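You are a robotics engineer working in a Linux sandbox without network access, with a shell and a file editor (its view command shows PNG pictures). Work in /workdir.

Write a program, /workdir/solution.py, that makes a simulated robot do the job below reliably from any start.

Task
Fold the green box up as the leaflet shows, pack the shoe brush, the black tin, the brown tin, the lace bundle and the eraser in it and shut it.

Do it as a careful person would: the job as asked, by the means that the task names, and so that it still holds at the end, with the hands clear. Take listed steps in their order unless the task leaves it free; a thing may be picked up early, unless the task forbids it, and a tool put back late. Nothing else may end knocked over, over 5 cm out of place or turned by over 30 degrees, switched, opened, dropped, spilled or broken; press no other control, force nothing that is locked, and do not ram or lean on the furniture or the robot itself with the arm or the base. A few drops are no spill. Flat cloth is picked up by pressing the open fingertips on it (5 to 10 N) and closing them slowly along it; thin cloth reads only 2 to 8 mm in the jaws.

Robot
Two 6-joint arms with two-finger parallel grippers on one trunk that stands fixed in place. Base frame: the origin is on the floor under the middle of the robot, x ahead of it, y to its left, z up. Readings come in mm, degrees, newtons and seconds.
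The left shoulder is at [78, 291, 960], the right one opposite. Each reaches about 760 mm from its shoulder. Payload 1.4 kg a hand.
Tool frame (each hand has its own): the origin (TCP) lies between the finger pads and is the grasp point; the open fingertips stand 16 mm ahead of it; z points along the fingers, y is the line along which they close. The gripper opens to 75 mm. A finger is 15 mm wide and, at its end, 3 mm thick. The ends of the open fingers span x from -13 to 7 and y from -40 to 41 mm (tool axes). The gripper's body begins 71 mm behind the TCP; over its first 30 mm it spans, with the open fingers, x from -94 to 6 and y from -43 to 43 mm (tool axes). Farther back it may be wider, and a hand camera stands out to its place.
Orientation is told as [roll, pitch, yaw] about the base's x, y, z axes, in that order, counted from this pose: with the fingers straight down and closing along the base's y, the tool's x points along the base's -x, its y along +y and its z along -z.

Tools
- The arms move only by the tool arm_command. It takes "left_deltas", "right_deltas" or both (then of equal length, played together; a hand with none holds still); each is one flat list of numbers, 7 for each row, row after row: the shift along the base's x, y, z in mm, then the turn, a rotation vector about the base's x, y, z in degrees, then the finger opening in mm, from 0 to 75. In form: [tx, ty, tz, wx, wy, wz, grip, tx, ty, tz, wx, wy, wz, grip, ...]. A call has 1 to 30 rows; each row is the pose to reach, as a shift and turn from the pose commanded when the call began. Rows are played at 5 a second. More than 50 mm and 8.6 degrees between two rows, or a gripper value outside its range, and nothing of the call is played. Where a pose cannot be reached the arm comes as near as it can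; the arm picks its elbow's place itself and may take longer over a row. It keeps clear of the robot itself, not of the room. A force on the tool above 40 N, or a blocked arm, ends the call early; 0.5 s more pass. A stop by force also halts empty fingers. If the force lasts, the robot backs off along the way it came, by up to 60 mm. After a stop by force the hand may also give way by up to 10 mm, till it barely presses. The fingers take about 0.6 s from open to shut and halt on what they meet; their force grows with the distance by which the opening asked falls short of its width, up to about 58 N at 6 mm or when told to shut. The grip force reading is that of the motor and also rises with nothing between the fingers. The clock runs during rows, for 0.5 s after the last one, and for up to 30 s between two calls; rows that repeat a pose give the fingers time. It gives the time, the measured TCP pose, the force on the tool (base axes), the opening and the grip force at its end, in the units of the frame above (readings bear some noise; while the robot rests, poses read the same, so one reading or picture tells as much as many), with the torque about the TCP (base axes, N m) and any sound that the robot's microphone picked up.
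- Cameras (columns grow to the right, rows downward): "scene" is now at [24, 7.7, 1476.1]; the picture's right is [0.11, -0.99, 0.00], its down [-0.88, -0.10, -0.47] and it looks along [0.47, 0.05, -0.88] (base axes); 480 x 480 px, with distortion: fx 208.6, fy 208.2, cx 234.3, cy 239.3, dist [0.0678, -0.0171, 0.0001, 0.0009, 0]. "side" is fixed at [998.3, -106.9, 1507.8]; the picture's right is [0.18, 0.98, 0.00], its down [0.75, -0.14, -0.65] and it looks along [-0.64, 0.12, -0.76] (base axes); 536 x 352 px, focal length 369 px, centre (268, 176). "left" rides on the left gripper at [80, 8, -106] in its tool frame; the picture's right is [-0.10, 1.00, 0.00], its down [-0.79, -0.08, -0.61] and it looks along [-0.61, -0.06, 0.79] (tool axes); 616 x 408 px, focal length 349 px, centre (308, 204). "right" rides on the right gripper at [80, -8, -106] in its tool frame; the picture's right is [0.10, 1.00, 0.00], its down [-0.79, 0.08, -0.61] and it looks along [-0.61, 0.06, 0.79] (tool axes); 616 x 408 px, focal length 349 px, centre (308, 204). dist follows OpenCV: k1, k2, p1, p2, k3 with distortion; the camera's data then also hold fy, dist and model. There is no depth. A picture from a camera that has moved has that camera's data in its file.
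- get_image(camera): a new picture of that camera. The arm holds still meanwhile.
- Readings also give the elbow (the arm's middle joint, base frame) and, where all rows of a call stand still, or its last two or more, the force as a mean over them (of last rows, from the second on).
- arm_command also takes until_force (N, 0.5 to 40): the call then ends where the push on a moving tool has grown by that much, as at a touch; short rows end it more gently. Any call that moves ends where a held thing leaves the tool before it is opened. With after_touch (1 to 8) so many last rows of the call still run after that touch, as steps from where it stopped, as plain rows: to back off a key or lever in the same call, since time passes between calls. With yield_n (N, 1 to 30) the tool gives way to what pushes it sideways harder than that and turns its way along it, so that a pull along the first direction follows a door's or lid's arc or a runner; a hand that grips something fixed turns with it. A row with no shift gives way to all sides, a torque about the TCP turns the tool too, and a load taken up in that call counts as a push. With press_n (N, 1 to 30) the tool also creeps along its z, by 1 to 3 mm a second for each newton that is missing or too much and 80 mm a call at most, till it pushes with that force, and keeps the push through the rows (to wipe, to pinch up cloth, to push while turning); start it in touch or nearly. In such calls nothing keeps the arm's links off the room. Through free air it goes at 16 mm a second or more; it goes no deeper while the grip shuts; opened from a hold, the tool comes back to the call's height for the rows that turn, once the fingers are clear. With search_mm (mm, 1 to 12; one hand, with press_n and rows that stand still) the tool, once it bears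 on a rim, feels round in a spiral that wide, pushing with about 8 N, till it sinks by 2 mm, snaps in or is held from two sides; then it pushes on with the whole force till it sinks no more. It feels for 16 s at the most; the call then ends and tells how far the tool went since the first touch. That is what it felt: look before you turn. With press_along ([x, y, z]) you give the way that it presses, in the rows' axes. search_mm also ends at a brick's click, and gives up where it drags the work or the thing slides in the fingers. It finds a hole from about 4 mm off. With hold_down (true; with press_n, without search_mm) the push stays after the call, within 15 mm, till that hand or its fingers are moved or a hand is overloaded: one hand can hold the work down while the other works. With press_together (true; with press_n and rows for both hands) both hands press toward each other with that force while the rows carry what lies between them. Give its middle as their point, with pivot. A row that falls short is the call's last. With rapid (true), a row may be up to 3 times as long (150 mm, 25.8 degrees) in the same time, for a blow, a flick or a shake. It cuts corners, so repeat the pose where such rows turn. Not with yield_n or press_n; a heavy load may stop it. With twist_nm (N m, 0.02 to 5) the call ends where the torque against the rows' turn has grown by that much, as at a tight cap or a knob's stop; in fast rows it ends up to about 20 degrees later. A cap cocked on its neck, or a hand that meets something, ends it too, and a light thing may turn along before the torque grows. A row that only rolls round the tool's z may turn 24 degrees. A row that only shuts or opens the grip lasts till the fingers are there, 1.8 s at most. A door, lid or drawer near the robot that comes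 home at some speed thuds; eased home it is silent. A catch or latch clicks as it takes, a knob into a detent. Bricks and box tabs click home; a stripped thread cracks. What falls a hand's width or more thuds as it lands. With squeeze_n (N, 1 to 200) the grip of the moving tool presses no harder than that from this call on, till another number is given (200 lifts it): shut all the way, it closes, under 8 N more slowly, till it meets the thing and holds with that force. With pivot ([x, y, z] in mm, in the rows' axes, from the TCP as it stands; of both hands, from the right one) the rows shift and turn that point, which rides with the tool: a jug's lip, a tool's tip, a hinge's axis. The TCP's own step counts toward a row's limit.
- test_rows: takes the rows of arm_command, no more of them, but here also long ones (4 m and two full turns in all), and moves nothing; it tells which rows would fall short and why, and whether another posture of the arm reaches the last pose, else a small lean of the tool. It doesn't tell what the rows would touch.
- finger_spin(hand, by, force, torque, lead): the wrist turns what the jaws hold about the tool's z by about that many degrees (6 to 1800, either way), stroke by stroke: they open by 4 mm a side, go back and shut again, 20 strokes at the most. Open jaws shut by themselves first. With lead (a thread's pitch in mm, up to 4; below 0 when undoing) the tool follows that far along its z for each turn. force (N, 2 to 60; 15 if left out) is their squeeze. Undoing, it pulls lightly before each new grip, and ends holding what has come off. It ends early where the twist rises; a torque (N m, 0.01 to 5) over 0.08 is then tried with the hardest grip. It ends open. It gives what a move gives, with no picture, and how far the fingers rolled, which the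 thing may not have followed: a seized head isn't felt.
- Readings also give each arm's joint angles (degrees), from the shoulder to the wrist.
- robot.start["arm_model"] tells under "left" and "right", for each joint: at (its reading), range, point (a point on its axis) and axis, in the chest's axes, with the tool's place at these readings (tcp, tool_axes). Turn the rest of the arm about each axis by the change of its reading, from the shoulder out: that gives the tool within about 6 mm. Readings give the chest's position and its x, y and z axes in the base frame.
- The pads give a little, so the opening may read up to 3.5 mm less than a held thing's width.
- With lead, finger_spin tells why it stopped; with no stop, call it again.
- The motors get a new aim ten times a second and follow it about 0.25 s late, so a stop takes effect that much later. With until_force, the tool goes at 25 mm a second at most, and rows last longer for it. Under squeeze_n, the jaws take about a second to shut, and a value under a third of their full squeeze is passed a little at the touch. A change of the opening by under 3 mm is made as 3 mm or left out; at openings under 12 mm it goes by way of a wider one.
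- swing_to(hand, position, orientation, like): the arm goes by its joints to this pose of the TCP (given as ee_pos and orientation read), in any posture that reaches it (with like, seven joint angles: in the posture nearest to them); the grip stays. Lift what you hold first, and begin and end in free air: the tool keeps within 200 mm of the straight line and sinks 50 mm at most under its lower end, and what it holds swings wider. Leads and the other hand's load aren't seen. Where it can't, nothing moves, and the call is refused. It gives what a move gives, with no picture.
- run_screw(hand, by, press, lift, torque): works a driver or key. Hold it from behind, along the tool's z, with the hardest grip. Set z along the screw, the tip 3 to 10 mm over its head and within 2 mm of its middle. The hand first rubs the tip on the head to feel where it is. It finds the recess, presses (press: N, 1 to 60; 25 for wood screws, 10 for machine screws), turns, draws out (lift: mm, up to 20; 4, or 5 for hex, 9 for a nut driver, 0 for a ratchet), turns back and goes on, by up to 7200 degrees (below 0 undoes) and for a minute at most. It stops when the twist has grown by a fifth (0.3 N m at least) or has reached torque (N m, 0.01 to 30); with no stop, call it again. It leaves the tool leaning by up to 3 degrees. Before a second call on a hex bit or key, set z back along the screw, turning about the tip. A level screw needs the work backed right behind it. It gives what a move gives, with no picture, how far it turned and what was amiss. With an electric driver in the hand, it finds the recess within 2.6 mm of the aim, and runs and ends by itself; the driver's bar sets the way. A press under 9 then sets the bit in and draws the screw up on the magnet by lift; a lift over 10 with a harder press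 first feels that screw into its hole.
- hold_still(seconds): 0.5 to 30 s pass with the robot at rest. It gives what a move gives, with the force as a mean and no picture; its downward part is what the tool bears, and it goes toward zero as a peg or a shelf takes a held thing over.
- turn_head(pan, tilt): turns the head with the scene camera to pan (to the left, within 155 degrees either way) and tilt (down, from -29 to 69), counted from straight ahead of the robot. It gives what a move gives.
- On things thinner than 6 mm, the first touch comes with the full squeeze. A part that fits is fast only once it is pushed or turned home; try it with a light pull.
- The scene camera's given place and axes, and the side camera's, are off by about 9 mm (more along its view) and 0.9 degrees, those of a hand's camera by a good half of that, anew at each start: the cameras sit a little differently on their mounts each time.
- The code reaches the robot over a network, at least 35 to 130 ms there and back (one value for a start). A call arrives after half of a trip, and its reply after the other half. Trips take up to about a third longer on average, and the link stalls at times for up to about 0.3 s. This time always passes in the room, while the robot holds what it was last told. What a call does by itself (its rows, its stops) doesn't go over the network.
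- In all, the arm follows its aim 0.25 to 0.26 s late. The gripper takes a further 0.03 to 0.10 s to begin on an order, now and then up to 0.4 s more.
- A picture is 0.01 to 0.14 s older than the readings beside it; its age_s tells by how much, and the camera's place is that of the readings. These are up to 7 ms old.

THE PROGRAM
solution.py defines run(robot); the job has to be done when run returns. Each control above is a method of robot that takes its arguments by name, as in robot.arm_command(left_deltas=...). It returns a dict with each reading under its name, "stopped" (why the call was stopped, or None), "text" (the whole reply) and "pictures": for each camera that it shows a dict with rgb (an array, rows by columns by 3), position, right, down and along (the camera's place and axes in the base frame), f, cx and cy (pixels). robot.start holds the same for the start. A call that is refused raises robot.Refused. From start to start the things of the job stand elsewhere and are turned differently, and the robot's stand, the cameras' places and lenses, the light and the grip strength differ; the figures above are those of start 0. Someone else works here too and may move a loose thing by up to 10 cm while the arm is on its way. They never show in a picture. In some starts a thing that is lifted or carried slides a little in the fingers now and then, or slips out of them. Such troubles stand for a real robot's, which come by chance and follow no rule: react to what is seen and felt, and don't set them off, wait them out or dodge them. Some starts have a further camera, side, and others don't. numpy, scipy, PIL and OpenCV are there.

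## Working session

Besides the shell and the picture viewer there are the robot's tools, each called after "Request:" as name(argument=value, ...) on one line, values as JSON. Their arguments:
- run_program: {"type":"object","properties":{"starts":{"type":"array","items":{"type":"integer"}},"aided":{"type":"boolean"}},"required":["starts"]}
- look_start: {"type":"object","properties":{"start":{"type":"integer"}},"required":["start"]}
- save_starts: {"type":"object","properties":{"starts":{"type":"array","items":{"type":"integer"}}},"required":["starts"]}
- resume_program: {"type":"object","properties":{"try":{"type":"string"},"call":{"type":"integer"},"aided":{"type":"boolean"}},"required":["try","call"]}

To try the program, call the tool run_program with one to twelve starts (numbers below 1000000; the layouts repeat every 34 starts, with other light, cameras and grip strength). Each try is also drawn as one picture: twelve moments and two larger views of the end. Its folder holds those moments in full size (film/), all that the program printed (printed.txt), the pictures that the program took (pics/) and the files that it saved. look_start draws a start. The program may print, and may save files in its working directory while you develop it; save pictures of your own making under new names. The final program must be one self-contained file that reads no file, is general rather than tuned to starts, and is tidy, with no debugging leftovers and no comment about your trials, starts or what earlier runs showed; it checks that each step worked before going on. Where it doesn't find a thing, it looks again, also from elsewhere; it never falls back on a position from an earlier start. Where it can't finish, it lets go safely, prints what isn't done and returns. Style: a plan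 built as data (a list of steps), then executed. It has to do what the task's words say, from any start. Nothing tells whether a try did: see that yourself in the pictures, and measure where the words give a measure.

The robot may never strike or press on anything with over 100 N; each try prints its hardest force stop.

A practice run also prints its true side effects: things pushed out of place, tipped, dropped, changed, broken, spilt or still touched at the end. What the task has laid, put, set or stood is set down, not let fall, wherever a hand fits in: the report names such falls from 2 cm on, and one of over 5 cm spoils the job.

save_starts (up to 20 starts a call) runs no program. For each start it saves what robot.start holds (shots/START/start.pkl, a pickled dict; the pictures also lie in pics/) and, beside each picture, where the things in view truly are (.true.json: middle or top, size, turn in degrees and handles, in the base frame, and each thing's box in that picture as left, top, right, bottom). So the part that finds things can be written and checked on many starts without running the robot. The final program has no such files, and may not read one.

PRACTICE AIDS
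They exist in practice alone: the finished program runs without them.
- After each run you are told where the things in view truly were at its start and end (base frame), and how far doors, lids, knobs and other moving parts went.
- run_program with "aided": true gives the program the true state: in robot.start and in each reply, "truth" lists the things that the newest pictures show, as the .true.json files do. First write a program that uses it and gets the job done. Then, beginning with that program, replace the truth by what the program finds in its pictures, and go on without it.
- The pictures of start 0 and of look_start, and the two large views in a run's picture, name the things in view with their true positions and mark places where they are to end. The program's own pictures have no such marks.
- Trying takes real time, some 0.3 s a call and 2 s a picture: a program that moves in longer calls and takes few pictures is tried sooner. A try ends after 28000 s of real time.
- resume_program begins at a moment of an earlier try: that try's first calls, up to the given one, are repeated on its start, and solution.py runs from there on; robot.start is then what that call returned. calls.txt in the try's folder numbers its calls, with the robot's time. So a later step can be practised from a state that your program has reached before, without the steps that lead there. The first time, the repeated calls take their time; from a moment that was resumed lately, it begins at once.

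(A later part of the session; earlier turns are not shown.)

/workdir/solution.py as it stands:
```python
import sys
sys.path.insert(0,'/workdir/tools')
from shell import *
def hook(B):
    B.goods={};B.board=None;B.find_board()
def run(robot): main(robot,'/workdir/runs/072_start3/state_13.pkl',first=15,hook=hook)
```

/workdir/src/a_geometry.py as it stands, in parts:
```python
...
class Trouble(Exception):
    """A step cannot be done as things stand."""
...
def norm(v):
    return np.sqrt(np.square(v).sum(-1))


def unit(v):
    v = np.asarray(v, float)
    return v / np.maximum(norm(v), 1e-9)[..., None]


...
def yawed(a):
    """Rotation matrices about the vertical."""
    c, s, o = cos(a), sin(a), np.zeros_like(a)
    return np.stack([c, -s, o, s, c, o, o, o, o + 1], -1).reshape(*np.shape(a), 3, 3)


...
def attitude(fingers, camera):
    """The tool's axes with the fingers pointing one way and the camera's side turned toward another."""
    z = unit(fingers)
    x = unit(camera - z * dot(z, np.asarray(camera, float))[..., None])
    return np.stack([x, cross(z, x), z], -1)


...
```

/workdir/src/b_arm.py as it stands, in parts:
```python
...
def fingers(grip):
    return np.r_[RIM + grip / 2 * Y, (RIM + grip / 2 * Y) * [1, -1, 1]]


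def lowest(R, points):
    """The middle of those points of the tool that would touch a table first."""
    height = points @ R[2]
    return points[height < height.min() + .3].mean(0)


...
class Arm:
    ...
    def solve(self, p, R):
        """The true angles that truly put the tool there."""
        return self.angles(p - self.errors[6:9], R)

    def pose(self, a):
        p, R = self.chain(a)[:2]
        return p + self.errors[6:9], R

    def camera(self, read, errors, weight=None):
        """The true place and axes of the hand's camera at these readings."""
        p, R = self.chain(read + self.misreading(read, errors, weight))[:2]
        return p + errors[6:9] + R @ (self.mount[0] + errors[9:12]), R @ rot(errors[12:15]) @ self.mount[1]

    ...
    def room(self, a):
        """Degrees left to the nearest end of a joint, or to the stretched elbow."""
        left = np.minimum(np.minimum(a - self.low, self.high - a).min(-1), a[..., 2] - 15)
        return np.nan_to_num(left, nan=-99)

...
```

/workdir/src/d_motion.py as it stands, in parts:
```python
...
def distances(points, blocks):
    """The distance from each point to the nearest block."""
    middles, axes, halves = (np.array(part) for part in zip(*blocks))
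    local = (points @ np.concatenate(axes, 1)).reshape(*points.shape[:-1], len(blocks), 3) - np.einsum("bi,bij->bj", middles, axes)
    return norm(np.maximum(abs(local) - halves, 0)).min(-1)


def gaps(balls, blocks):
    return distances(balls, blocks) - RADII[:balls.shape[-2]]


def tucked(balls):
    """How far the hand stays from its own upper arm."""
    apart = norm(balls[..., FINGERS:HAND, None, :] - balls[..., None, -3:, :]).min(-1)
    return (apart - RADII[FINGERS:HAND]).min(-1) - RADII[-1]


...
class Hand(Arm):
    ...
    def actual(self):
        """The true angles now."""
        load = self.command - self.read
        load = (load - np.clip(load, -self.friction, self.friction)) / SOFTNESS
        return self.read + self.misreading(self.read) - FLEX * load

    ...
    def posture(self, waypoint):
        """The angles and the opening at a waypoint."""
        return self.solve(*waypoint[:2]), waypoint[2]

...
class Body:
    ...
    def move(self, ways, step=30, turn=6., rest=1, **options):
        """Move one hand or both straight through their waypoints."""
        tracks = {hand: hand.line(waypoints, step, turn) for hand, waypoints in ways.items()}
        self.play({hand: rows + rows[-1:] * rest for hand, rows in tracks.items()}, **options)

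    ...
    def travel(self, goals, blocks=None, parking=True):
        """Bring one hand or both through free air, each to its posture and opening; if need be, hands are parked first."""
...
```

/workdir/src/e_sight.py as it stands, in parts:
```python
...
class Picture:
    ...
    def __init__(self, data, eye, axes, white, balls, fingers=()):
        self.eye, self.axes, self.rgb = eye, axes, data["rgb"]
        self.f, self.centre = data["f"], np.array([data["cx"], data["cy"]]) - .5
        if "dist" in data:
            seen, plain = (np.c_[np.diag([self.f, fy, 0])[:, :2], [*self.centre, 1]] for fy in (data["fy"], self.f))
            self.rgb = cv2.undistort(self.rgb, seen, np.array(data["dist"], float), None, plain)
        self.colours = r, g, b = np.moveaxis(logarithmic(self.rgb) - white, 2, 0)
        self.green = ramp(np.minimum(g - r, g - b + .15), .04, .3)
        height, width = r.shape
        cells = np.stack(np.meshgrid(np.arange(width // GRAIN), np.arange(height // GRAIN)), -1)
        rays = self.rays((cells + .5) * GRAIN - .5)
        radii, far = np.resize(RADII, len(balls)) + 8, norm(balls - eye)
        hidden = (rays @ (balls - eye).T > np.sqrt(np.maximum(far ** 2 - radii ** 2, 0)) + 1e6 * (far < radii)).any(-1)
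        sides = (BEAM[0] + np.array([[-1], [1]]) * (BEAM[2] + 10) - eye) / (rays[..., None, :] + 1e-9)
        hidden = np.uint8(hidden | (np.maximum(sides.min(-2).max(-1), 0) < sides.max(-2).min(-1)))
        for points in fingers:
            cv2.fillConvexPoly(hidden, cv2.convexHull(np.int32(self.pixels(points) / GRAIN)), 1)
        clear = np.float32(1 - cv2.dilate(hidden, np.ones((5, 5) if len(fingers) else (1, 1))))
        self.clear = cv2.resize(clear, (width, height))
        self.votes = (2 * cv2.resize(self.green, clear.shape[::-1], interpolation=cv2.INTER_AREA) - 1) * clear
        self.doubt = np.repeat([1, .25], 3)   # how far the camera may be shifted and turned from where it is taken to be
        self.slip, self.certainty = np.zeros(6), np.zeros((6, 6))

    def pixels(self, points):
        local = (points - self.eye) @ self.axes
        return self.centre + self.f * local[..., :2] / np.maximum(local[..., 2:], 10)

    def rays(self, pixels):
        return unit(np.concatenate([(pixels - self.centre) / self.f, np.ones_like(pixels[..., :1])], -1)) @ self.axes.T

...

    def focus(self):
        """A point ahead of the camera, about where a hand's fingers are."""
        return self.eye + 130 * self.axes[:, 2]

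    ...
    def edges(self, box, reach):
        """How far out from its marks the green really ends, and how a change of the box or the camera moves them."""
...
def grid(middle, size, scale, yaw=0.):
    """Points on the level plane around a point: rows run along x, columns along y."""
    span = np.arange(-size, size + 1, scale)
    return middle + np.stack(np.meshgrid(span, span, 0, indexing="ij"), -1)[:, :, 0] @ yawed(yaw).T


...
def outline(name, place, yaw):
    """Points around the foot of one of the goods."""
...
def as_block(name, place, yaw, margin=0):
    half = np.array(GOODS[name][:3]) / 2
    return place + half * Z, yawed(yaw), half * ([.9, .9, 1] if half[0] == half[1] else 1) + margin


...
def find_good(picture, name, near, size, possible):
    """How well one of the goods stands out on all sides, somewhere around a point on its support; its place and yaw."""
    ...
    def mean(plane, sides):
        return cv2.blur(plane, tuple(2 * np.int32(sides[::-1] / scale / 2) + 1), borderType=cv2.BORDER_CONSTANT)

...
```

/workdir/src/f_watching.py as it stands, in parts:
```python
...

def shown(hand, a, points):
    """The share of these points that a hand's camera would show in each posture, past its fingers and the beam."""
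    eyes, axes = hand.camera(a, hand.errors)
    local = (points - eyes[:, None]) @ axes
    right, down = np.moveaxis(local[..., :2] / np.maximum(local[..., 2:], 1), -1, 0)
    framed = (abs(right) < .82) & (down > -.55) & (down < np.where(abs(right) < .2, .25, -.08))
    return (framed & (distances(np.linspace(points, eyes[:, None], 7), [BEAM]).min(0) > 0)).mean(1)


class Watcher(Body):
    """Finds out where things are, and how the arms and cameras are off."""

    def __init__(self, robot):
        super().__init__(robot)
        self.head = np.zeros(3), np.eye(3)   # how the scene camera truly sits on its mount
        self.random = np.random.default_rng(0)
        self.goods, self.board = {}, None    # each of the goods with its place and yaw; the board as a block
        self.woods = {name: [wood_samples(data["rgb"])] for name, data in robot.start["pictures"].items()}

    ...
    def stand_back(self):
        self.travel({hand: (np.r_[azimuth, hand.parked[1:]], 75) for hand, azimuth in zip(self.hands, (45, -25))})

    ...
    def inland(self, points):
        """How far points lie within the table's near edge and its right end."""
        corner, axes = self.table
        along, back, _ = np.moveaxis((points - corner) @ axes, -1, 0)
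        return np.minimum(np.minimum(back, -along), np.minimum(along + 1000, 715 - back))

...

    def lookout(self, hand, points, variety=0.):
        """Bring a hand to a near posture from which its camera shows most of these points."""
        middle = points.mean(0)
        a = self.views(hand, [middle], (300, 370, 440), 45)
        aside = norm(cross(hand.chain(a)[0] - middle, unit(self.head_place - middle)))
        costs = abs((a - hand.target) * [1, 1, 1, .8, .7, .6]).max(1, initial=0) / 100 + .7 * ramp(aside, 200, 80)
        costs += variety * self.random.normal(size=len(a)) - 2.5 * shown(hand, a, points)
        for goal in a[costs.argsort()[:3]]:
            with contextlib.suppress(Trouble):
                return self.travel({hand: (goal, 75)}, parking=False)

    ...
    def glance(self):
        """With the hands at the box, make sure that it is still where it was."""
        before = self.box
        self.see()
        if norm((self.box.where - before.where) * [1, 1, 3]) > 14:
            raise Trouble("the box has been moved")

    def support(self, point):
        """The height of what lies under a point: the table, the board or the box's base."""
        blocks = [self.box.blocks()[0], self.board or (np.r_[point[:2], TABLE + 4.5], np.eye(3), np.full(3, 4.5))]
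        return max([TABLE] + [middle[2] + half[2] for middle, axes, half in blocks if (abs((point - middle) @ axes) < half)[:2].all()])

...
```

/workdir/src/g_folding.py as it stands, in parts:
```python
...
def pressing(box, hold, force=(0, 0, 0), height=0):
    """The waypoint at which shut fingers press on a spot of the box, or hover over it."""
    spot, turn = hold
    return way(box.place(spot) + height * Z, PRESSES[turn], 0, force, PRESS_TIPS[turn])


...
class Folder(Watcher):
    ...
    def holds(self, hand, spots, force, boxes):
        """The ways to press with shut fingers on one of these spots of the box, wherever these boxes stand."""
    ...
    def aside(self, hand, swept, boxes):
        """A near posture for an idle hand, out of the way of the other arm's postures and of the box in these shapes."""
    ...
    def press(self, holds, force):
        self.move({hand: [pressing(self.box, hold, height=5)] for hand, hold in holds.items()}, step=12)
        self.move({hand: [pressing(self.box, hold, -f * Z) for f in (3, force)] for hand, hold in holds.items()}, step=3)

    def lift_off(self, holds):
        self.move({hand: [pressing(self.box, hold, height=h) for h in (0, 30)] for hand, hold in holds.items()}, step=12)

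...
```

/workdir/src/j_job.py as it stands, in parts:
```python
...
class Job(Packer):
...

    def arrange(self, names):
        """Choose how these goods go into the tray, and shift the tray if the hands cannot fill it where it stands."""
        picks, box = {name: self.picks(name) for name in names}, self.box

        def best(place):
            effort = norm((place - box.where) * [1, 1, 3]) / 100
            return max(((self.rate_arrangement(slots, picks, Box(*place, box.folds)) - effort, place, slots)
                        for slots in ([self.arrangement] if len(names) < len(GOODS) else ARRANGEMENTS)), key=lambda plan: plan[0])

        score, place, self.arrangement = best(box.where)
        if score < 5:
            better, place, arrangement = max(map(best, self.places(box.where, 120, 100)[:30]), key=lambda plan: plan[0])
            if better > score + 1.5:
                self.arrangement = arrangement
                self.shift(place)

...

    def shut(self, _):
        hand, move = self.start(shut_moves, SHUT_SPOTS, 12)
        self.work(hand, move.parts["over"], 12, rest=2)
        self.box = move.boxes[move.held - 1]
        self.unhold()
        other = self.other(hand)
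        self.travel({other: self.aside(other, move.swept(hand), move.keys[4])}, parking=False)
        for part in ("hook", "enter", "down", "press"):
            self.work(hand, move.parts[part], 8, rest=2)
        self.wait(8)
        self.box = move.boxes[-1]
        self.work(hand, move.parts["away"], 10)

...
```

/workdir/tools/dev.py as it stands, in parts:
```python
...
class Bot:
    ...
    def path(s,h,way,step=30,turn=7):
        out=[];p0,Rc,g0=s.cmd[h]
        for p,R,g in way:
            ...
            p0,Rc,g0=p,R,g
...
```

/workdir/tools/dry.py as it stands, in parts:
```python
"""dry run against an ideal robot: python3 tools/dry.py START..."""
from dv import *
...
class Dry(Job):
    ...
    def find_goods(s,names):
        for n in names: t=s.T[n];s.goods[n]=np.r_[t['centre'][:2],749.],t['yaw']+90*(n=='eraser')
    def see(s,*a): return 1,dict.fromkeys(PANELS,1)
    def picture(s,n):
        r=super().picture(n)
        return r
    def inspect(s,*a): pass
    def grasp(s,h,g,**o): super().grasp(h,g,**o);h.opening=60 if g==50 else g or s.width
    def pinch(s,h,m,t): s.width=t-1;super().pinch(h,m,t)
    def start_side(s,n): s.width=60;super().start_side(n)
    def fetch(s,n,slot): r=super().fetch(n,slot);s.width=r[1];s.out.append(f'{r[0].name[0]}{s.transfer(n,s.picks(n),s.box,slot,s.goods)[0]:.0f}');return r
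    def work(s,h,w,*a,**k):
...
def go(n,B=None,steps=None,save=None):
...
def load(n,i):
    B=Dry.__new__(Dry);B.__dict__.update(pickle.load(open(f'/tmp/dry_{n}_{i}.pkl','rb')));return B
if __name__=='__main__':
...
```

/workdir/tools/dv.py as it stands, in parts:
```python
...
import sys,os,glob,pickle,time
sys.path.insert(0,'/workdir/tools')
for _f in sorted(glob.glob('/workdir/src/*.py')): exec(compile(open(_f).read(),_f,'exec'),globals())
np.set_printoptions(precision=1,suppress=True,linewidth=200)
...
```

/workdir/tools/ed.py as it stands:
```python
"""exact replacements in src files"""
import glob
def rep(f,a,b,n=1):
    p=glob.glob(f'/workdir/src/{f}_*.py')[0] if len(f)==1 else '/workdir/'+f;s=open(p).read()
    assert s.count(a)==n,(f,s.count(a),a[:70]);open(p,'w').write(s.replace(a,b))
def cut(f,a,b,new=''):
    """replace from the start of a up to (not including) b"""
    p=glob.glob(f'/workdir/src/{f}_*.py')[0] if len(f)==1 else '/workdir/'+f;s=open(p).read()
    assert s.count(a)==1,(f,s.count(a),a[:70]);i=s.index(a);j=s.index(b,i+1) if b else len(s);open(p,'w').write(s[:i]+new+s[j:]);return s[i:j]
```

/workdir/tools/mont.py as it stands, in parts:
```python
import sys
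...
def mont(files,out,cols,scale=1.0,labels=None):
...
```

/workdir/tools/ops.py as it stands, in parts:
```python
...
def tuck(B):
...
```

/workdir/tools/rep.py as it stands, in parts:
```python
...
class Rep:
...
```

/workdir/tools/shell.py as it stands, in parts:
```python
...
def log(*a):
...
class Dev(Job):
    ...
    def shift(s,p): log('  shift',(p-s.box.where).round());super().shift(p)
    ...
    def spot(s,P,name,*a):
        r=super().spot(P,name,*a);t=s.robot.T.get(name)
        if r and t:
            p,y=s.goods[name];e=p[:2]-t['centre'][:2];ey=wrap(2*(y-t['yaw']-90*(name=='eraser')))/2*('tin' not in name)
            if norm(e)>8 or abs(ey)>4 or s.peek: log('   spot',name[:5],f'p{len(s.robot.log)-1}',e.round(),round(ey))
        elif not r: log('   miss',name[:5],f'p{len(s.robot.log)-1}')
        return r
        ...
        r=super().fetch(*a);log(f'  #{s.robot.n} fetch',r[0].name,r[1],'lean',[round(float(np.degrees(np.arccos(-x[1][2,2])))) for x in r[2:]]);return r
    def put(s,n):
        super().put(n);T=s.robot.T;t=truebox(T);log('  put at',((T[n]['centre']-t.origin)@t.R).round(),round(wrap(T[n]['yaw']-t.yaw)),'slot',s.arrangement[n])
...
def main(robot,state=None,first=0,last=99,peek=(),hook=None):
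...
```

```bash
cd /workdir && pkill -f all.sh; pkill xargs; pkill -f dry.py; sed -i "s#glob.glob('/workdir/src/\*.py')#glob.glob(os.environ.get('SRC','/workdir/src')+'/*.py')#" tools/dv.py && cat > tools/all.sh <<'E'
#!/bin/bash
# all.sh layouts...: dry runs on a snapshot of src, results in /tmp/dry/N.txt
mkdir -p /tmp/dry; cd /workdir; export SRC=$(mktemp -d); cp src/* $SRC
echo "$@" | tr ' ' '\n' | xargs -P${P:-2} -I{} sh -c './py tools/dry.py {} > /tmp/dry/{}.txt 2>&1'
for n in "$@"; do cat /tmp/dry/$n.txt; done
E
./py - <<'E'
import sys;sys.path.insert(0,'/workdir/tools')
from ed import *
# ---- motion: lines through blocks
rep('d','''def gaps(balls, blocks):''','''def pierces(a, b, blocks):
    """Whether the lines from a to b pass through any of the blocks."""
    met = False
    for middle, axes, half in blocks:
        shares = (half * [[-1], [1]] - ((a - middle) @ axes)[..., None, :]) / (((b - a) @ axes)[..., None, :] + 1e-9)
        met |= np.maximum(shares.min(-2).max(-1), 0) < np.minimum(shares.max(-2).min(-1), 1)
    return met


def gaps(balls, blocks):''')
rep('e','''        sides = (BEAM[0] + np.array([[-1], [1]]) * (BEAM[2] + 10) - eye) / (rays[..., None, :] + 1e-9)
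        hidden = np.uint8(hidden | (np.maximum(sides.min(-2).max(-1), 0) < sides.max(-2).min(-1)))
''','''        hidden = np.uint8(hidden | pierces(eye, eye + 2000 * rays, [(*BEAM[:2], BEAM[2] + 10)]))
''')
rep('e','''    def focus(self):''','''    def shows(self, points, blocks):
        """The share of these points that neither the robot nor the blocks hide."""
        return ((self.at(self.clear, self.pixels(points)) > .5) & ~pierces(self.eye, points, blocks)).mean()

    def focus(self):''')
cut('f','def shown(','class Watcher','''def shown(hand, a, points, blocks=()):
    """The share of these points that a hand's camera would show in each posture, past its fingers, the beam and the blocks."""
    eyes, axes = hand.camera(a, hand.errors)
    local = (points - eyes[:, None]) @ axes
    right, down = np.moveaxis(local[..., :2] / np.maximum(local[..., 2:], 1), -1, 0)
    framed = (abs(right) < .82) & (down > -.55) & (down < np.where(abs(right) < .2, .25, -.08))
    return (framed & ~pierces(eyes[:, None], points, [BEAM, *blocks])).mean(1)


''')
rep('f','''        self.goods, self.board = {}, None    # each of the goods with its place and yaw; the board as a block
''','''        self.goods, self.board = {}, None    # for each of the goods: if it is in the tray, its place and its yaw
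''')
rep('f','''    def lookout(self, hand, points, variety=0.):
        """Bring a hand to a near posture from which its camera shows most of these points."""''','''    def lookout(self, hand, points, variety=0., blocks=()):
        """Bring a hand to a near posture from which its camera shows most of these points past the blocks."""''')
rep('f','2.5 * shown(hand, a, points)','(6 if blocks else 2.5) * shown(hand, a, points, blocks)')
cut('f','    def support(self','',
'''    def in_tray(self, points):
        return (abs((points - self.box.origin) @ self.box.R)[..., :2] < PANELS["base"][3][2, :2]).all(-1)

    def lying(self, box=None):
        """The place and the yaw of each of the known goods; those in the tray go along with the box."""
        box = box or self.box
        return {name: (box.place(place), box.yaw + yaw) if inside else (place, yaw) for name, (inside, place, yaw) in self.goods.items()}

    def note_good(self, name, place, yaw):
        box = self.box
        self.goods[name] = (True, (place - box.origin) @ box.R, yaw - box.yaw) if self.in_tray(place) else (False, place, yaw)

    def support(self, point):
        """The height of what lies under a point: the tray's base, the board or the table."""
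        if self.in_tray(point):
            return TABLE + CARD
        return TABLE + BOARD * (not self.board or distances(point * [1, 1, 0] + TABLE * Z, [self.board]) < 1)

    def bare(self, points):
        """Whether a thing could lie at these points: in the tray, or on the table and clear of what stands around."""
        return self.in_tray(points) | (self.inland(points) > 25) & (distances(points, self.room[1:]) > 25)

    def spot(self, picture, name, near, size, least=.4, share=.9):
        """Note where one of the goods lies, if a picture shows it around a point, and that share of it at least."""
        rating, place, yaw = find_good(picture, name, near, size, self.bare)
        ray = place + np.mean(GOODS[name][2:]) * Z - picture.eye
        place = place + ray * (self.support(place) - place[2]) / ray[2]
        found = rating > least and picture.shows(outline(name, place, yaw) + GOODS[name][2] * Z, self.box.blocks()) > share
        if found:
            self.note_good(name, place, yaw)
        return found

    def review(self, hand, names, variety=0.):
        """Look with a hand's camera at the places of these goods; gives those that are not seen near them."""
        points = np.concatenate([outline(name, *self.lying()[name])[::2] + 10 * Z for name in names])
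        self.lookout(hand, points, variety, self.box.blocks())
        picture = self.picture(hand.name)
        return [name for name in names if not self.spot(picture, name, self.lying()[name][0], 40, .35)]

    def find_goods(self, names):
        """Look for goods where they were, then all over the table, with a hand's camera at one likely place after another."""
        unseen = [name for name in names if name in self.goods]
        for variety, hand in itertools.product((0, .5), sorted(self.hands, key=lambda hand: norm(hand.at() - self.box.origin))):
            unseen = unseen and self.review(hand, unseen, variety)
        names = unseen + [name for name in names if name not in self.goods]
        if not names:
            return
        self.goods = {name: where for name, where in self.goods.items() if name not in names}
        (corner, axes), scene = self.table, self.picture("scene")
        hints = [find_good(scene, name, corner + axes @ [-400, 250, 5], 520, self.bare)[1] for name in names]
        places = [self.board[0]] if self.board else []
        places += [np.median(hints, 0), self.box.origin] + [corner + axes @ [along, 200, 5] for along in (-170, -400, -700)]
        for variety, middle, hand in itertools.product((0, .5), places, (self.right, self.left)):
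            self.lookout(hand, grid(middle + 15 * Z, 110, 55).reshape(-1, 3), variety, self.box.blocks())
            picture = self.picture(hand.name)
            names = [name for name in names if not self.spot(picture, name, middle, 190)]
            if not names:
                return
        raise Trouble(f"the {names[0]} is nowhere to be seen")

    def furnish(self, but=None):
        """Count the board and the goods outside the tray as furniture."""
        self.furniture = self.room + [self.board] + [as_block(name, place, yaw, 5) for name, (inside, place, yaw) in self.goods.items()
                                                     if not inside and name != but]

    def find_board(self):
        """The board lies under the goods, and the brush lies across it."""
        self.find_goods(list(GOODS))
        middle, axes = np.mean([place for place, _ in self.lying().values()], 0), yawed(self.lying()["shoe brush"][1])
        self.board = np.r_[middle[:2], TABLE + BOARD / 2], axes, np.array([96, 151, BOARD / 2])
        self.furnish()
''')
rep('f','PALM = ','BOARD = 9.0   # the thickness of the board on which the goods lie\nPALM = ')
E
cat > src/i_packing.py <<'E'
# ---------------------------------------------------------------- packing

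DOWN = attitude(-Z, -X)
GRIP = np.array([-2, 0, 8.])   # the point of the tool that lies in the middle of a held thing
SQUEEZE = 20
# Where the goods go in the tray (u, v, yaw); they leave room for the fingers, the lid's wings and its tuck.
ARRANGEMENTS = [dict(zip(GOODS, np.array(slots) * [side, 1, 1])) for side in (1, -1) for slots in (
    [(-28, -36, 0), (-57, 33, 0), (6, 33, 0), (64, 35, 90), (60, -36, 0)],
    [(-28, -36, 0), (-57, 33, 0), (6, 33, 0), (64, -22, 90), (60, 52, 0)])]
Grips = collections.namedtuple("Grips", "score width offset lean tilt R middle height")


@functools.cache
def stances(name, spare):
    """The ways to hold one of the goods that lies at the origin, with the fingers opened by so much more than it is wide.

    Also gives the openings, and points along the fingers' edges.
    """
    length, width, height, _ = GOODS[name]
    turns = range(0, 360, 15 if length == width else 90 if length < 60 else 180)
    offsets = [0] + [side * share * (length - 40) for side in (-1, 1) for share in (.25, .5) if length > 60]
    tilts = (0,) if length == width else (0, -7, 7, -14, 14)
    turn, offset, lean, tilt = np.array(list(itertools.product(turns, offsets, range(-14, 50, 7), tilts)), float).T
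    R = yawed(turn) @ rot(tilt[:, None] * X) @ rot(-lean[:, None] * Y) @ DOWN
    held = np.where(turn % 180, length, width)
    opening = np.minimum(held + spare, 75)
    points = (fingers(0)[::4] + np.sign(fingers(9)[::4] * Y) * opening[:, None, None] / 2 - GRIP) @ R.swapaxes(1, 2)
    over, middle = 2.5 - points[..., 2].min(1), offset[:, None] * yawed(turn)[..., 0]
    score = np.minimum(3 * (height - 6 - (opening + held) / 2 * sin(abs(tilt))), 30)
    return Grips(score, held, offset, lean, tilt, R, middle, over), opening, points + (middle + over[:, None] * Z)[:, None]


def around(box, goods, name):
    """The walls of the tray and the other goods, as obstacles."""
    return box.blocks(["base"]) + [as_block(other, *where) for other, where in goods.items() if other != name]


class Packer(Folder):
    """Puts the goods into the tray."""

    arrangement = ARRANGEMENTS[0]

    def grips(self, hand, name, place, yaw, spare, blocks):
        """The ways in which a hand can hold one of the goods that lies at a place."""
        (score, held, offset, lean, tilt, R, middle, over), opening, points = stances(name, spare)
        R, middle = yawed(yaw) @ R, place + middle @ yawed(yaw).T
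        p = middle + over[:, None] * Z - R @ GRIP
        a = hand.solve(np.array([p, p + 80 * Z, p + 15 * Z - 55 * R[..., 2]]), R)
        score = np.minimum(score, 3 * hand.room(a).min(0))
        good = score > 0
        balls = hand.balls(a[:, good], opening[good])
        near = [block for block in blocks if distances(place, [block]) < 120] + [COLUMN]
        score[good] = np.min([score[good], gaps(balls, self.room).min((0, 2)) - 5, tucked(balls).min(0) - 15,
                              gaps(balls, blocks + [self.board, TABLETOP])[..., FINGERS:].min((0, 2)),
                              4 * distances(place + points[good] @ yawed(yaw).T, near).min(-1) - 4], 0)
        score -= abs(tilt) / 3 + abs(offset) / 8 + abs(lean - 10) / 12
        return Grips(*(part[score > 0] for part in (score, held, offset, lean, tilt, R, middle, over)))

    def transfer(self, name, slot, box, goods, hands=None):
        """The best way to bring one of the goods to a slot: score, hand, width held, and the waypoints here and there."""
        best, blocks = (0, None), around(box, goods, name)
        for hand in hands or self.hands:
            here = self.grips(hand, name, *goods[name], 18, blocks)
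            if here.score.max(initial=0) <= best[0]:
                continue
            there = self.grips(hand, name, box.place((*slot[:2], CARD)), box.yaw + slot[2], 9, blocks)
            width, offset, lean, tilt = (abs(a[:, None] - b) for a, b in zip(here[1:5], there[1:5]))
            scores = np.minimum(here.score[:, None], there.score) + (here.score[:, None] + there.score) / 20
            scores -= 99 * (width + offset) + (lean * GOODS[name][0] / 300) ** 2 / 2 + (tilt / 4) ** 2
            if scores.max(initial=0) > best[0]:
                i, j = np.unravel_index(scores.argmax(), scores.shape)
                best = scores[i, j], (hand, here.width[i], *((grips.middle[k] + here.height[i] * Z, grips.R[k])
                                                             for grips, k in ((here, i), (there, j))))
        return best

    def sources(self, names):
        """Where each of these goods is picked up in its turn: one that lies too far off is first drawn nearer."""
        goods, found = self.lying(), {}
        for name in names:
            place, yaw = goods.pop(name)
            blocks = [as_block(other, *where) for other, where in goods.items()] + [COLUMN]

            def ease(point):
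                grips = [self.grips(hand, name, point, yaw, 18, blocks) for hand in self.hands]
                return max((g.score - np.maximum(g.lean - 35, 0)).max(initial=0) for g in grips) - norm(point - place) / 8

            best, points = place, [place + far * yawed(way) @ X for far in (35, 60, 90) for way in np.arange(0, 360, 20.)]
            if ease(place) < 1:
                best = max([place] + [point for point in points if self.bare(point) and self.support(point) == self.support(place) and
                                      distances(np.linspace(outline(name, place, yaw), outline(name, point, yaw), 6) + 5 * Z, blocks).min() > 5], key=ease)
            found[name] = best, yaw
        return found

    def rate_arrangement(self, slots, sources, box):
        """How much room the hands have while they pack the goods in this way; the first ones count most."""
        goods, least = self.lying(box), [18]
        for name, source in sources.items():
            goods[name] = goods[name] if self.goods[name][0] else source
            least.append(min(least[-1], self.transfer(name, slots[name], box, goods)[0]))
            goods[name] = box.place((*slots[name][:2], CARD)), box.yaw + slots[name][2]
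            if least[-1] <= 0:
                break
        return sum(np.sqrt(18 * np.array(least[1:]))) / len(sources)

    def packed(self, name):
        """Whether one of the goods lies in the tray, clear of where the wings and the tuck come down."""
        if name not in self.goods or not self.goods[name][0]:
            return False
        u, v, _ = outline(name, *self.goods[name][1:]).T
        return abs(u).max() < 94 and v.min() > -70 and v.max() < 94

    def draw(self, name, goal):
        """Slide one of the goods to a place, with shut fingers that press on its top."""
        box, (place, yaw), drag = self.box, self.lying()[name], 3 * unit(goal - self.lying()[name][0])
        spots = (np.array([place, goal]) + GOODS[name][2] * Z - box.origin) @ box.R
        self.furnish(but=name)
        best = 0, None, None
        for hand in self.hands:
            here, there = (dict(zip(turns, room)) for room, _, _, turns in (self.holds(hand, [spot], drag - 7 * Z, [box]) for spot in spots))
            best = max([best] + [(min(here[turn], there[turn]), hand, turn) for turn in here if turn in there], key=lambda b: b[0])
        self.furnish()
        _, hand, turn = best
        if not hand:
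            raise Trouble(f"the hands find no room to draw the {name} nearer")
        start, other = hand.posture(pressing(box, (spots[0], turn), height=30)), self.other(hand)
        self.travel({other: self.aside(other, hand.balls(start[0], 0.)[None], [box]), hand: start})
        self.press({hand: (spots[0], turn)}, 7)
        self.move({hand: [pressing(box, (spot, turn), drag - 7 * Z) for spot in spots]}, 10, rest=2)
        self.lift_off({hand: (spots[1], turn)})
        self.note_good(name, goal, yaw)
        self.find_goods([name])

    def fetch(self, name, slot):
        """Bring a hand over one of the goods, look at it from there and choose how to move it."""
        for _ in range(3):
            before = self.lying()
            plan = self.transfer(name, slot, self.box, before)[1]
            if not plan:
                raise Trouble(f"the hands find no room to pack the {name}")
            hand, _, (p, R), (q, Q) = plan
            over, other = hand.posture(way(p + 15 * Z - 55 * R[:, 2], R, 75, tip=GRIP)), self.other(hand)
            swept = hand.balls(np.linspace(over[0], hand.posture(way(q + 60 * Z, Q, 75, tip=GRIP))[0], 8), 75.)
            self.travel({other: self.aside(other, swept, [self.box]), hand: over}, around(self.box, before, None))
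            if not self.spot(self.picture(hand.name), name, before[name][0], 30, .25, .3):
                self.find_goods([name])
            elif cdist(outline(name, *before[name]), outline(name, *self.lying()[name])).min(1).max() < 18:
                return self.transfer(name, slot, self.box, self.lying(), [hand])[1] or plan
        raise Trouble(f"the {name} does not lie still")

    def set_down(self, hand, p, R, width):
        """Set a held thing down with a light push and let go of it."""
        self.move({hand: [way(p + height * Z, R, 0, tip=GRIP) for height in (70, 25)]}, 16, rest=0)
        self.move({hand: [way(p + 2 * Z, R, 0, tip=GRIP), way(p, R, 0, -3 * Z, GRIP)]}, 7, rest=2)
        self.carrying = False
        self.grasp(hand, min(width + 9, 75), squeeze_n=200)
        self.move({hand: [way(p + height * Z, R, hand.grip, tip=GRIP) for height in (3, 80)]}, 16)

    def put(self, name):
        slot, box = self.arrangement[name], self.box
        hand, width, (p, R), (q, Q) = self.fetch(name, slot)
        opening, goods = min(width + 18, 75), self.lying()
        blocks = [(middle, axes, half + GOODS[name][0] / 5) for middle, axes, half in around(box, goods, name)]
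        self.move({hand: [way(p + 25 * Z, R, opening, tip=GRIP), way(p, R, opening, tip=GRIP)]}, 9, rest=2)
        self.grasp(hand, 0, squeeze_n=SQUEEZE)
        self.furnish(but=name)
        if abs(hand.opening - width + 1.5) > 6:
            raise Trouble(f"the fingers did not get hold of the {name}")
        self.carrying = True
        try:
            self.move({hand: [way(p + 80 * Z, R, 0, tip=GRIP)]}, 16)
            self.travel({hand: hand.posture(way(q + 80 * Z, Q, 0, tip=GRIP))}, blocks, parking=False)
            self.glance()
            turn = self.box.R @ box.R.T
            self.set_down(hand, self.box.origin + turn @ (q - box.origin), turn @ Q, width)
        except Trouble:
            if self.carrying and hand.opening > width / 2:
                self.travel({hand: hand.posture(way(p + 80 * Z, R, 0, tip=GRIP))}, blocks, parking=False)
                self.set_down(hand, p, R, width)
            raise
        self.goods[name] = True, np.r_[slot[:2], CARD], slot[2]
        self.find_goods([name])
E
./py - <<'E'
import sys;sys.path.insert(0,'/workdir/tools')
from ed import *
cut('j','    def arrange(self','    def shut(self','''    def arrange(self, sources):
        """Choose how the goods go into the tray, and shift the tray if the hands cannot fill it where it stands."""
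        box = self.box
        choices = ARRANGEMENTS if len(sources) == len(GOODS) else [self.arrangement]

        def plan(place, slots):
            return self.rate_arrangement(slots, sources, Box(*place, box.folds)) - norm((place - box.where) * [1, 1, 3]) / 120, place, slots

        def best(plans):
            return max(plans, key=lambda plan: plan[0])

        here = there = best(plan(box.where, slots) for slots in choices)
        for size in (190, 190, 190, 60, 30):
            if there[0] < 12 - size / 100 and here[0] < 9.5:
                places = self.places(box.where if size > 100 else there[1], size, 200)[:20]
                there = best([there] + [plan(place, choices[i % len(choices)] if size > 100 else there[2]) for i, place in enumerate(places)])
                there = best(plan(there[1], slots) for slots in choices)
        _, place, self.arrangement = there if there[0] > here[0] + .5 else here
        if place is not box.where:
            self.shift(place)

    def pack(self, name):
        self.find_goods([other for other in GOODS if other not in self.goods or other == name])
        self.furnish()
        if not self.packed(name):
            sources = self.sources([other for other in GOODS if not self.packed(other)])
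            far = norm(sources[name][0] - self.lying()[name][0]) > 1
            self.arrange(sources)
            if far:
                self.draw(name, sources[name][0])
            self.put(name)

''')
rep('tools/dry.py','''        for n in names: t=s.T[n];s.goods[n]=np.r_[t['centre'][:2],749.],t['yaw']+90*(n=='eraser')
''','''        for n in names:
            t=s.T[n]
            if n not in s.goods: s.goods[n]=False,np.r_[t['centre'][:2],749.],t['yaw']+90*(n=='eraser')
    def spot(s,*a): return True
    def draw(s,n,g): s.out.append('draw%d,%d'%tuple(g-s.lying()[n][0])[:2]);super().draw(n,g)
''')
rep('tools/dry.py','    def inspect(s,*a): pass\n','')
rep('tools/dry.py',"s.transfer(n,s.picks(n),s.box,slot,s.goods)[0]:.0f}'","s.transfer(n,slot,s.box,s.lying())[0]:.0f}/{np.degrees(np.arccos(-r[2][1][2,2])):.0f}'")
rep('tools/dry.py',"'rb')));return B","'rb')))\n    B.goods={k:v if len(v)==3 else (False,*v) for k,v in B.goods.items()};return B")
rep('tools/shell.py',"p,y=s.goods[name]","p,y=s.lying()[name]")
rep('tools/shell.py',"    def put(s,n):","    def draw(s,n,g): log('  draw',(g-s.lying()[n][0]).round());super().draw(n,g)\n    def put(s,n):")
E
cat > /tmp/p.py <<'E'
import sys;sys.path.insert(0,'/workdir/tools')
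from dry import *
import __main__;__main__.Dry=Dry
for n in map(int,sys.argv[1:]): print(n,end=') ');go(n,load(n,15),steps=range(15,21))
E
(./py /tmp/p.py 1 3 4 11 > /tmp/p1.txt 2>&1 & ./py /tmp/p.py 12 0 24 26 > /tmp/p2.txt 2>&1; wait); cat /tmp/p1.txt /tmp/p2.txt | cut -c1-330
```

```text
1) 15: l8/35 | 16: l13/49 | 17: draw-90,0 r30/35 | 18: r19/22 | 19: r32/14 | 20: l22 | cpu 5 rows 3663
3) 15: l13/42 | 16: l13/42 | 17: draw-84,30 l26/42 | 18: >-84,-158,65 l22 r20/10 | 19: r25/28 | 20: >-4,107,27 l30 l25 | cpu 12 rows 4473
4) 15: >-94,-58,23 l22 l14/49 | 16: r8/49 | 17: draw-90,0 r26/42 | 18: r15/10 | 19: r31/28 | 20: >28,30,15 l30 l27 | cpu 21 rows 3840
11) 15: l18/29 | 16: >-71,-15,0 l22 l16/42 | 17: draw-84,30 l18/49 | 18: l18/21 | 19: r24/22 | 20: >-12,-44,31 l30 l27 | cpu 14 rows 4442
12) 15: >-121,34,21 l30 r27/22 | 16: r27/35 | 17: r29/42 | 18: r20/7 | 19: r27/10 | 20: >45,60,-87 l22 l27 | cpu 14 rows 3997
0) 15: >-12,70,25 r30 l21/42 | 16: l23/42 | 17: draw-68,-57 r27/42 | 18: r10/36 | 19: r9/25 | 20: l23 | cpu 8 rows 3844
24) 15: >25,33,86 l30 l26/22 | 16: l22/28 | 17: l32/21 | 18: l14/36 | 19: l28/35 | 20: >-1,-15,85 l22 l26 | cpu 13 rows 4573
26) 15: r27/16 | 16: r22/28 | 17: r32/21 | 18: draw-68,-57 r19/22 | 19: r8/35 | 20: l19 | cpu 5 rows 3631
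```

```bash
cd /workdir && sed -i 's/hook=hook)/hook=hook,peek=range(15,20))/' solution.py && ./py -c "import solution" && (P=1 nohup tools/all.sh 16 17 18 19 21 22 23 25 27 28 29 31 32 > /tmp/all.txt 2>&1 &)
```

```text
(no output)
```

Request:
resume_program(try="072_start3", call=697, aided=true)

```text
start 3: the program ran to its end; ended at 1952 s after 231 calls; force stops 0; side effects: none; picture: runs/079_start3/film.png
truly, at the start (base frame, mm): green box middle [342.0, 208.0, 741.0], turned 81.0 degrees; shoe brush middle [614.0, -18.0, 760.0], turned -44.0 degrees; green box inside top [340.0, 208.0, 743.0], turned 81.0 degrees; black tin middle [647.0, 82.0, 759.0], turned -44.0 degrees; brown tin middle [712.0, 19.0, 759.0], turned -44.0 degrees; lace bundle middle [515.0, -62.0, 758.0], turned -44.0 degrees; eraser middle [586.0, -130.0, 759.0], turned -44.0 degrees; green box back wall middle [225.0, 226.0, 741.0], turned to -0.0 degrees (shut 90.0, open 0.0); green box left side middle [322.0, 81.0, 741.0], turned to 0.0 degrees (shut 90.0, open 0.0); green box left back ear middle [206.0, 99.0, 741.0], turned to 0.0 degrees (shut 90.0, open 0.0); yellow left-foot shoe last middle [501.0, -627.0, 1074.0], turned 141.0 degrees; green box front wall middle [459.0, 189.0, 741.0], turned to -0.0 degrees (shut 90.0, open 0.0); green box right side middle [362.0, 334.0, 741.0], turned to 0.0 degrees (shut 90.0, open 0.0); green box left front ear middle [438.0, 63.0, 741.0], turned to -0.0 degrees (shut 90.0, open 0.0); green box right back ear middle [246.0, 352.0, 741.0], turned to 0.0 degrees (shut 90.0, open 0.0); green box lid middle [114.0, 243.0, 741.0], turned to -0.0 degrees (shut 90.0, open 0.0)
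truly, at the end (base frame, mm): green box middle [388.0, 228.0, 741.0], turned 146.0 degrees; shoe brush middle [436.0, 235.0, 754.0], turned -33.0 degrees; green box inside top [387.0, 226.0, 743.0], turned 146.0 degrees; black tin middle [417.0, 166.0, 753.0], turned -71.0 degrees; brown tin middle [675.0, 16.0, 776.0], turned -26.0 degrees; lace bundle middle [515.0, -62.0, 758.0], turned -44.0 degrees; eraser middle [586.0, -130.0, 759.0], turned -44.0 degrees; green box right side middle [303.0, 285.0, 768.0], turned to 88.7 degrees (shut 90.0, open 0.0); green box wall top middle [437.0, 301.0, 795.0], turned to 79.0 degrees (shut 90.0, open 0.0); green box inner wall middle [435.0, 298.0, 770.0], turned to 100.0 degrees (shut 90.0, open 0.0); green box front wall middle [439.0, 304.0, 768.0], turned to 89.6 degrees (shut 90.0, open 0.0); green box right back ear middle [277.0, 193.0, 769.0], turned to 86.3 degrees (shut 90.0, open 0.0); green box right lid wing middle [209.0, 133.0, 853.0], turned to 93.9 degrees (shut 90.0, open 0.0); yellow left-foot shoe last middle [501.0, -627.0, 1074.0], turned 141.0 degrees; yellow duster middle [334.0, 701.0, 756.0], its own corners [[372.0, 807.0, 741.0], [433.0, 709.0, 741.0], [413.0, 637.0, 771.0], [252.0, 625.0, 741.0]], 36% lying open; box leaflet middle [565.0, 453.0, 873.0], turned -50.0 degrees
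truly, parts that move: green box back wall turns from 90 (shut) to 0 (open) degrees: -0 at the start, -0 to 34 on the way, 32.6 at the end; green box left side turns from 90 (shut) to 0 (open) degrees: 0 at the start, 0 to 91.5 on the way, 91.4 at the end; green box left back ear turns from 90 (shut) to 0 (open) degrees: 0 at the start, 0 to 88 on the way, 88 at the end; green box front wall turns from 90 (shut) to 0 (open) degrees: -0 at the start, -0 to 89.6 on the way, 89.6 at the end; green box right side turns from 90 (shut) to 0 (open) degrees: 0 at the start, 0 to 88.7 on the way, 88.7 at the end; green box left front ear turns from 90 (shut) to 0 (open) degrees: -0 at the start, -0 to -0 on the way, -0 at the end; green box right back ear turns from 90 (shut) to 0 (open) degrees: 0 at the start, 0 to 86.3 on the way, 86.3 at the end; green box lid turns from 90 (shut) to 0 (open) degrees: -0 at the start, -0 to 17.8 on the way, 17.7 at the end
stopped at 17: could not pack the brown tin t=1952 real=427
```

```bash
cd /workdir && cut -c1-150 runs/079_start3/log.txt | grep -v "miss" | head -90
```

```text
   spot black p1 [ -4. -12.] 0
   spot brown p1 [-7. -7.] 0
15 pack the shoe brush #708 t=1654 real=28 cpu=6 rows=50
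   spot shoe  p6 [-6.  4.] -1
  shift [ 11.  58. -53.]
  go l30 [carrying, left, 0, 0, -1] None
  #715 see 0.91 p10 [ 374.  170. -162.] e [-7. -2.  1.] 
    #717 l lag [-1.7 -0.9  1.7] g29.7
    #720 l lag [-1.6 -1.4  1.3] g2.2 [388. 228. 146.]
    #722 l lag [-0.6 -3.3  0.8] g30.2
    #724 l lag [ 1.2 -2.7 -1.3] g30.2
   spot shoe  p17 [-12.   8.] -1
  #733 fetch left 34 lean [29, 29]
   spot shoe  p21 [-10.   4.] 1
  put at [-36. -33.  14.] -179 slot [-28 -36   0]
16 pack the black tin #752 t=1711 real=103 cpu=13 rows=219
   spot black p25 [-7.  4.] 0
   spot black p26 [-7.  3.] 0
  #757 fetch left 55 lean [35, 21]
   spot black p30 [-3. -6.] 0
  put at [-59.  35.  13.] 143 slot [-57  33   0]
17 pack the brown tin #775 t=1744 real=142 cpu=14 rows=326
   spot brown p34 [-6.  3.] 0
  draw [-90.   0.   0.]
   spot brown p36 [-18.   2.] 0
   spot brown p37 [ 4. -5.] 0
   spot brown p38 [13. -3.] 0
  #792 fetch left 55 lean [49, 49]
pack the brown tin: the fingers did not get hold of the brown tin
    #796 l lag [ 3.6 -1.   0.2] g37.8
    #798 l lag [-0.5 -1.3  4.8] g37.8
   spot brown p45 [-5. -1.] 0
   spot brown p48 [-5.  2.] 0
   spot brown p49 [15. -8.] 0
pack the brown tin: the hands find no room to pack the brown tin
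   spot brown p54 [1. 5.] 0
   spot brown p57 [1. 9.] 0
   spot brown p58 [11. -9.] 0
pack the brown tin: the hands find no room to pack the brown tin
   spot brown p63 [-5. -2.] 0
   spot brown p66 [-5.  3.] 0
   spot brown p69 [-5.  1.] 0
   spot brown p72 [-5.  1.] 0
pack the brown tin: the brown tin does not lie still
   spot brown p77 [-4. -1.] 0
   spot brown p80 [-4. -2.] 0
   spot brown p83 [-4. -0.] 0
   spot brown p86 [-5.  2.] 0
pack the brown tin: the brown tin does not lie still
   spot brown p91 [-4. -1.] 0
   spot brown p94 [-4. -1.] 0
   spot brown p97 [-4. -1.] 0
   spot brown p100 [-4. -0.] 0
pack the brown tin: the brown tin does not lie still
stopped at 17: could not pack the brown tin
```

```bash
cd /workdir && cat > /tmp/a.py <<'E'
import sys;sys.path.insert(0,'/workdir/tools')
from rep import *
R=Rep('079_start3','072_start3')
for i in (34,35,36,37,38,39,40,41,45): t=R.log[i]['T']['brown tin'];print(i,R.log[i]['camera'],R.log[i]['call'],t['centre'],t.get('tilt'))
ims=[Image.open(R.files[i]).convert('RGB') for i in (17,21,26,30,36,38)]
mont(ims,'v/a.png',3,.7,[str(i) for i in (17,21,26,30,36,38)])
E
./py /tmp/a.py && sed -n '/^#77[7-9]/p;/^#78[0-9]/p;/^#79[0-5]/p' runs/079_start3/detail.txt | cut -c1-150
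```

```text
34 left 777 [712.0, 19.0, 759.0] 0
35 left 785 [672.0, 14.0, 776.0] 97
36 right 787 [672.0, 14.0, 776.0] 97
37 left 790 [672.0, 14.0, 776.0] 97
38 left 792 [672.0, 14.0, 776.0] 97
39 scene 796 [675.0, 16.0, 776.0] 84
40 scene 798 [675.0, 16.0, 776.0] 84
41 scene 801 [675.0, 16.0, 776.0] 84
45 right 808 [675.0, 16.0, 776.0] 84
#778 l lag [2.4 0.  2. ] F [0. 0. 0.] dev [-0.   0.1 -0.7  0.9 -0.2 -0.4] g0.0/40 |
#779 l lag [ 3.7 -0.1 -6. ] F [0. 0. 0.] dev [-0.  -0.1  1.7 -1.4 -0.1 -0.2] g0.0/39 |
#780 l lag [-0.9 -0.1 -1.5] F [0. 0. 0.] dev [-0.1  0.4  1.4 -1.8 -0.  -0. ] g0.0/39 |
#781 l lag [ 1.3 -2.7 -0.8] F [ 0.  0. -7.] dev [ 0.   3.4  4.   5.  -0.1 -0.5] g0.0/39 |
#782 l lag [-15.  -11.1  17.6] F [ 2.5  1.6 -7. ] dev [-0.3  2.6  2.5  5.3  0.1 -0.7] g0.0/39 |
#783 l lag [ 0.9 -2.2 -2.2] F [0. 0. 0.] dev [-0.  -0.5  0.5 -0.9  0.5  0.2] g0.0/39 |
#784 l lag [ 0.8  0.7 -3. ] F [0. 0. 0.] dev [ 0.3 -0.4  0.1  0.  -0.7  0.4] g74.2/0 |
#786 r lag [ 2.4 -1.  -0. ] F [0. 0. 0.] dev [-0.1  0.5 -0.6 -0.2  0.1  0.7] g75.0/0 |
#788 l lag [-0.2 -0.1 -1.8] F [0. 0. 0.] dev [-0.1  0.3  0.6 -1.8  0.  -0.1] g74.2/0 |
#789 l lag [ 4.8  0.9 -1.6] F [0. 0. 0.] dev [-0.2 -0.1  0.6 -0.1  0.3 -0.1] g74.2/0 |
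#791 l lag [ 0.6 -1.4  3.5] F [0. 0. 0.] dev [-0.1 -0.9  0.3  0.3  0.5 -0.2] g74.2/0 |
#793 l lag [ 1.1 -0.3  0.7] F [0. 0. 0.] dev [-0.   0.5  0.1  0.4  0.2 -0.1] g74.2/0 |
#794 l lag [ 3.8 -0.8  0.7] F [0. 0. 0.] dev [-0.   0.3  0.   1.5  0.4 -0.1] g19.6/19 |
#795 l lag [ 3.6 -1.1  0.2] F [0. 0. 0.] dev [-0.1  0.4 -0.2  1.6 -0.1 -0.3] g37.8/0 |
```

View /workdir/v/a.png

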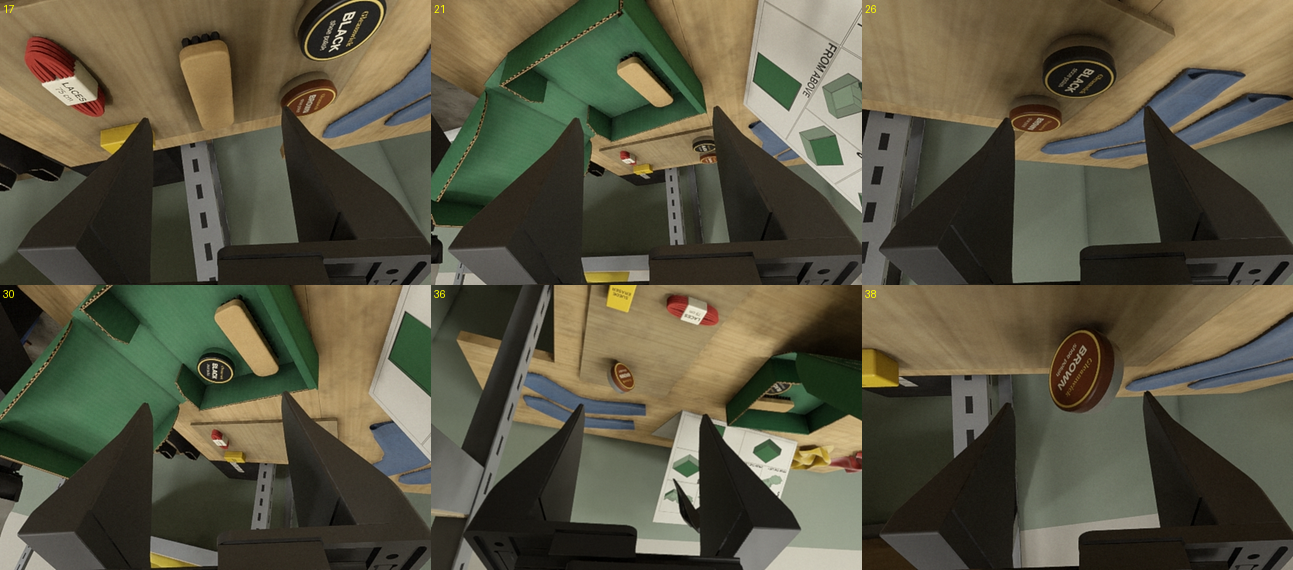

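```bash
cd /workdir && cat > solution.py <<'E'
import sys
sys.path.insert(0,'/workdir/tools')
from shell import *
def spots(B,h,lean):
    best=None
    for x,y,t in itertools.product(range(380,700,20),range(-300,420,20),range(-60,61,15)):
        R=yawed(float(t))@rot(-lean*Y)@DOWN;tip=lowest(R,fingers(0));p=np.array([x,y,TABLE+0.])
        q=way(p,R,0,tip=tip)[0];cam=q+R@[88,0,-120]
        if min(B.inland(p),B.inland(cam))<25: continue
        a=h.solve(q,R)
        if h.room(a)<8: continue
        s=gaps(h.balls(a,0.),B.furniture+B.box.blocks()).min()
        if not best or s>best[0]: best=s,p,R,tip
    return best
def hook(B):
    B.goods={};B.board=None;B.find_board();B.stand_back()
    s,p,R0,_=spots(B,B.right,60);h=B.right;log(s,p)
    for lean in (40,52,56,60,64):
        R=R0@rot((60-lean)*-Y) if np.degrees(np.arccos(-(R0@rot((60-lean)*-Y))[2,2]))<lean+1 and np.degrees(np.arccos(-(R0@rot((60-lean)*-Y))[2,2]))>lean-1 else R0@rot((60-lean)*Y)
        tip=lowest(R,fingers(0))
        if lean==40: B.travel({h:h.posture(way(p+50*Z,R,0,tip=tip))})
        B.move({h:[way(p+40*Z,R,0,tip=tip)]});B.move({h:[way(p+0*Z,R,0,tip=tip),way(p,R,0,-5*Z,tip)]},6,rest=3)
        q,Q=h.pose(h.actual());log(lean,'now lean',np.degrees(np.arccos(-Q[2,2])).round(1),'tip',(h.at(tip)[2]-TABLE).round(1),'camball',(h.at([88,0,-120])[2]-TABLE-17).round(1),B.reply['right_force'])
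        B.picture('side') if 0 else B.picture('scene')
        B.move({h:[way(p+40*Z,R,0,tip=tip)]})
def run(robot): main(robot,'/workdir/runs/072_start3/state_13.pkl',first=30,last=0,hook=hook)
E
./py - <<'E'
from solution import *
d=pickle.load(open('/workdir/runs/079_start3/state_15.pkl','rb'));B=Job.__new__(Job);B.__dict__.update(d)
for h in B.hands:
    r=spots(B,h,60);print(r and r[:2])
E
```

```text
(np.float64(60.082163819341616), array([380., 340., 740.]))
(np.float64(16.5310786345143), array([ 560., -240.,  740.]))
```

```bash
cd /workdir && sed -i "s/spots(B,B.right,60);h=B.right/spots(B,B.left,60);h=B.left/; s/right_force/left_force/" solution.py && ./py -c "import solution" && echo ok
```

```text
ok
```

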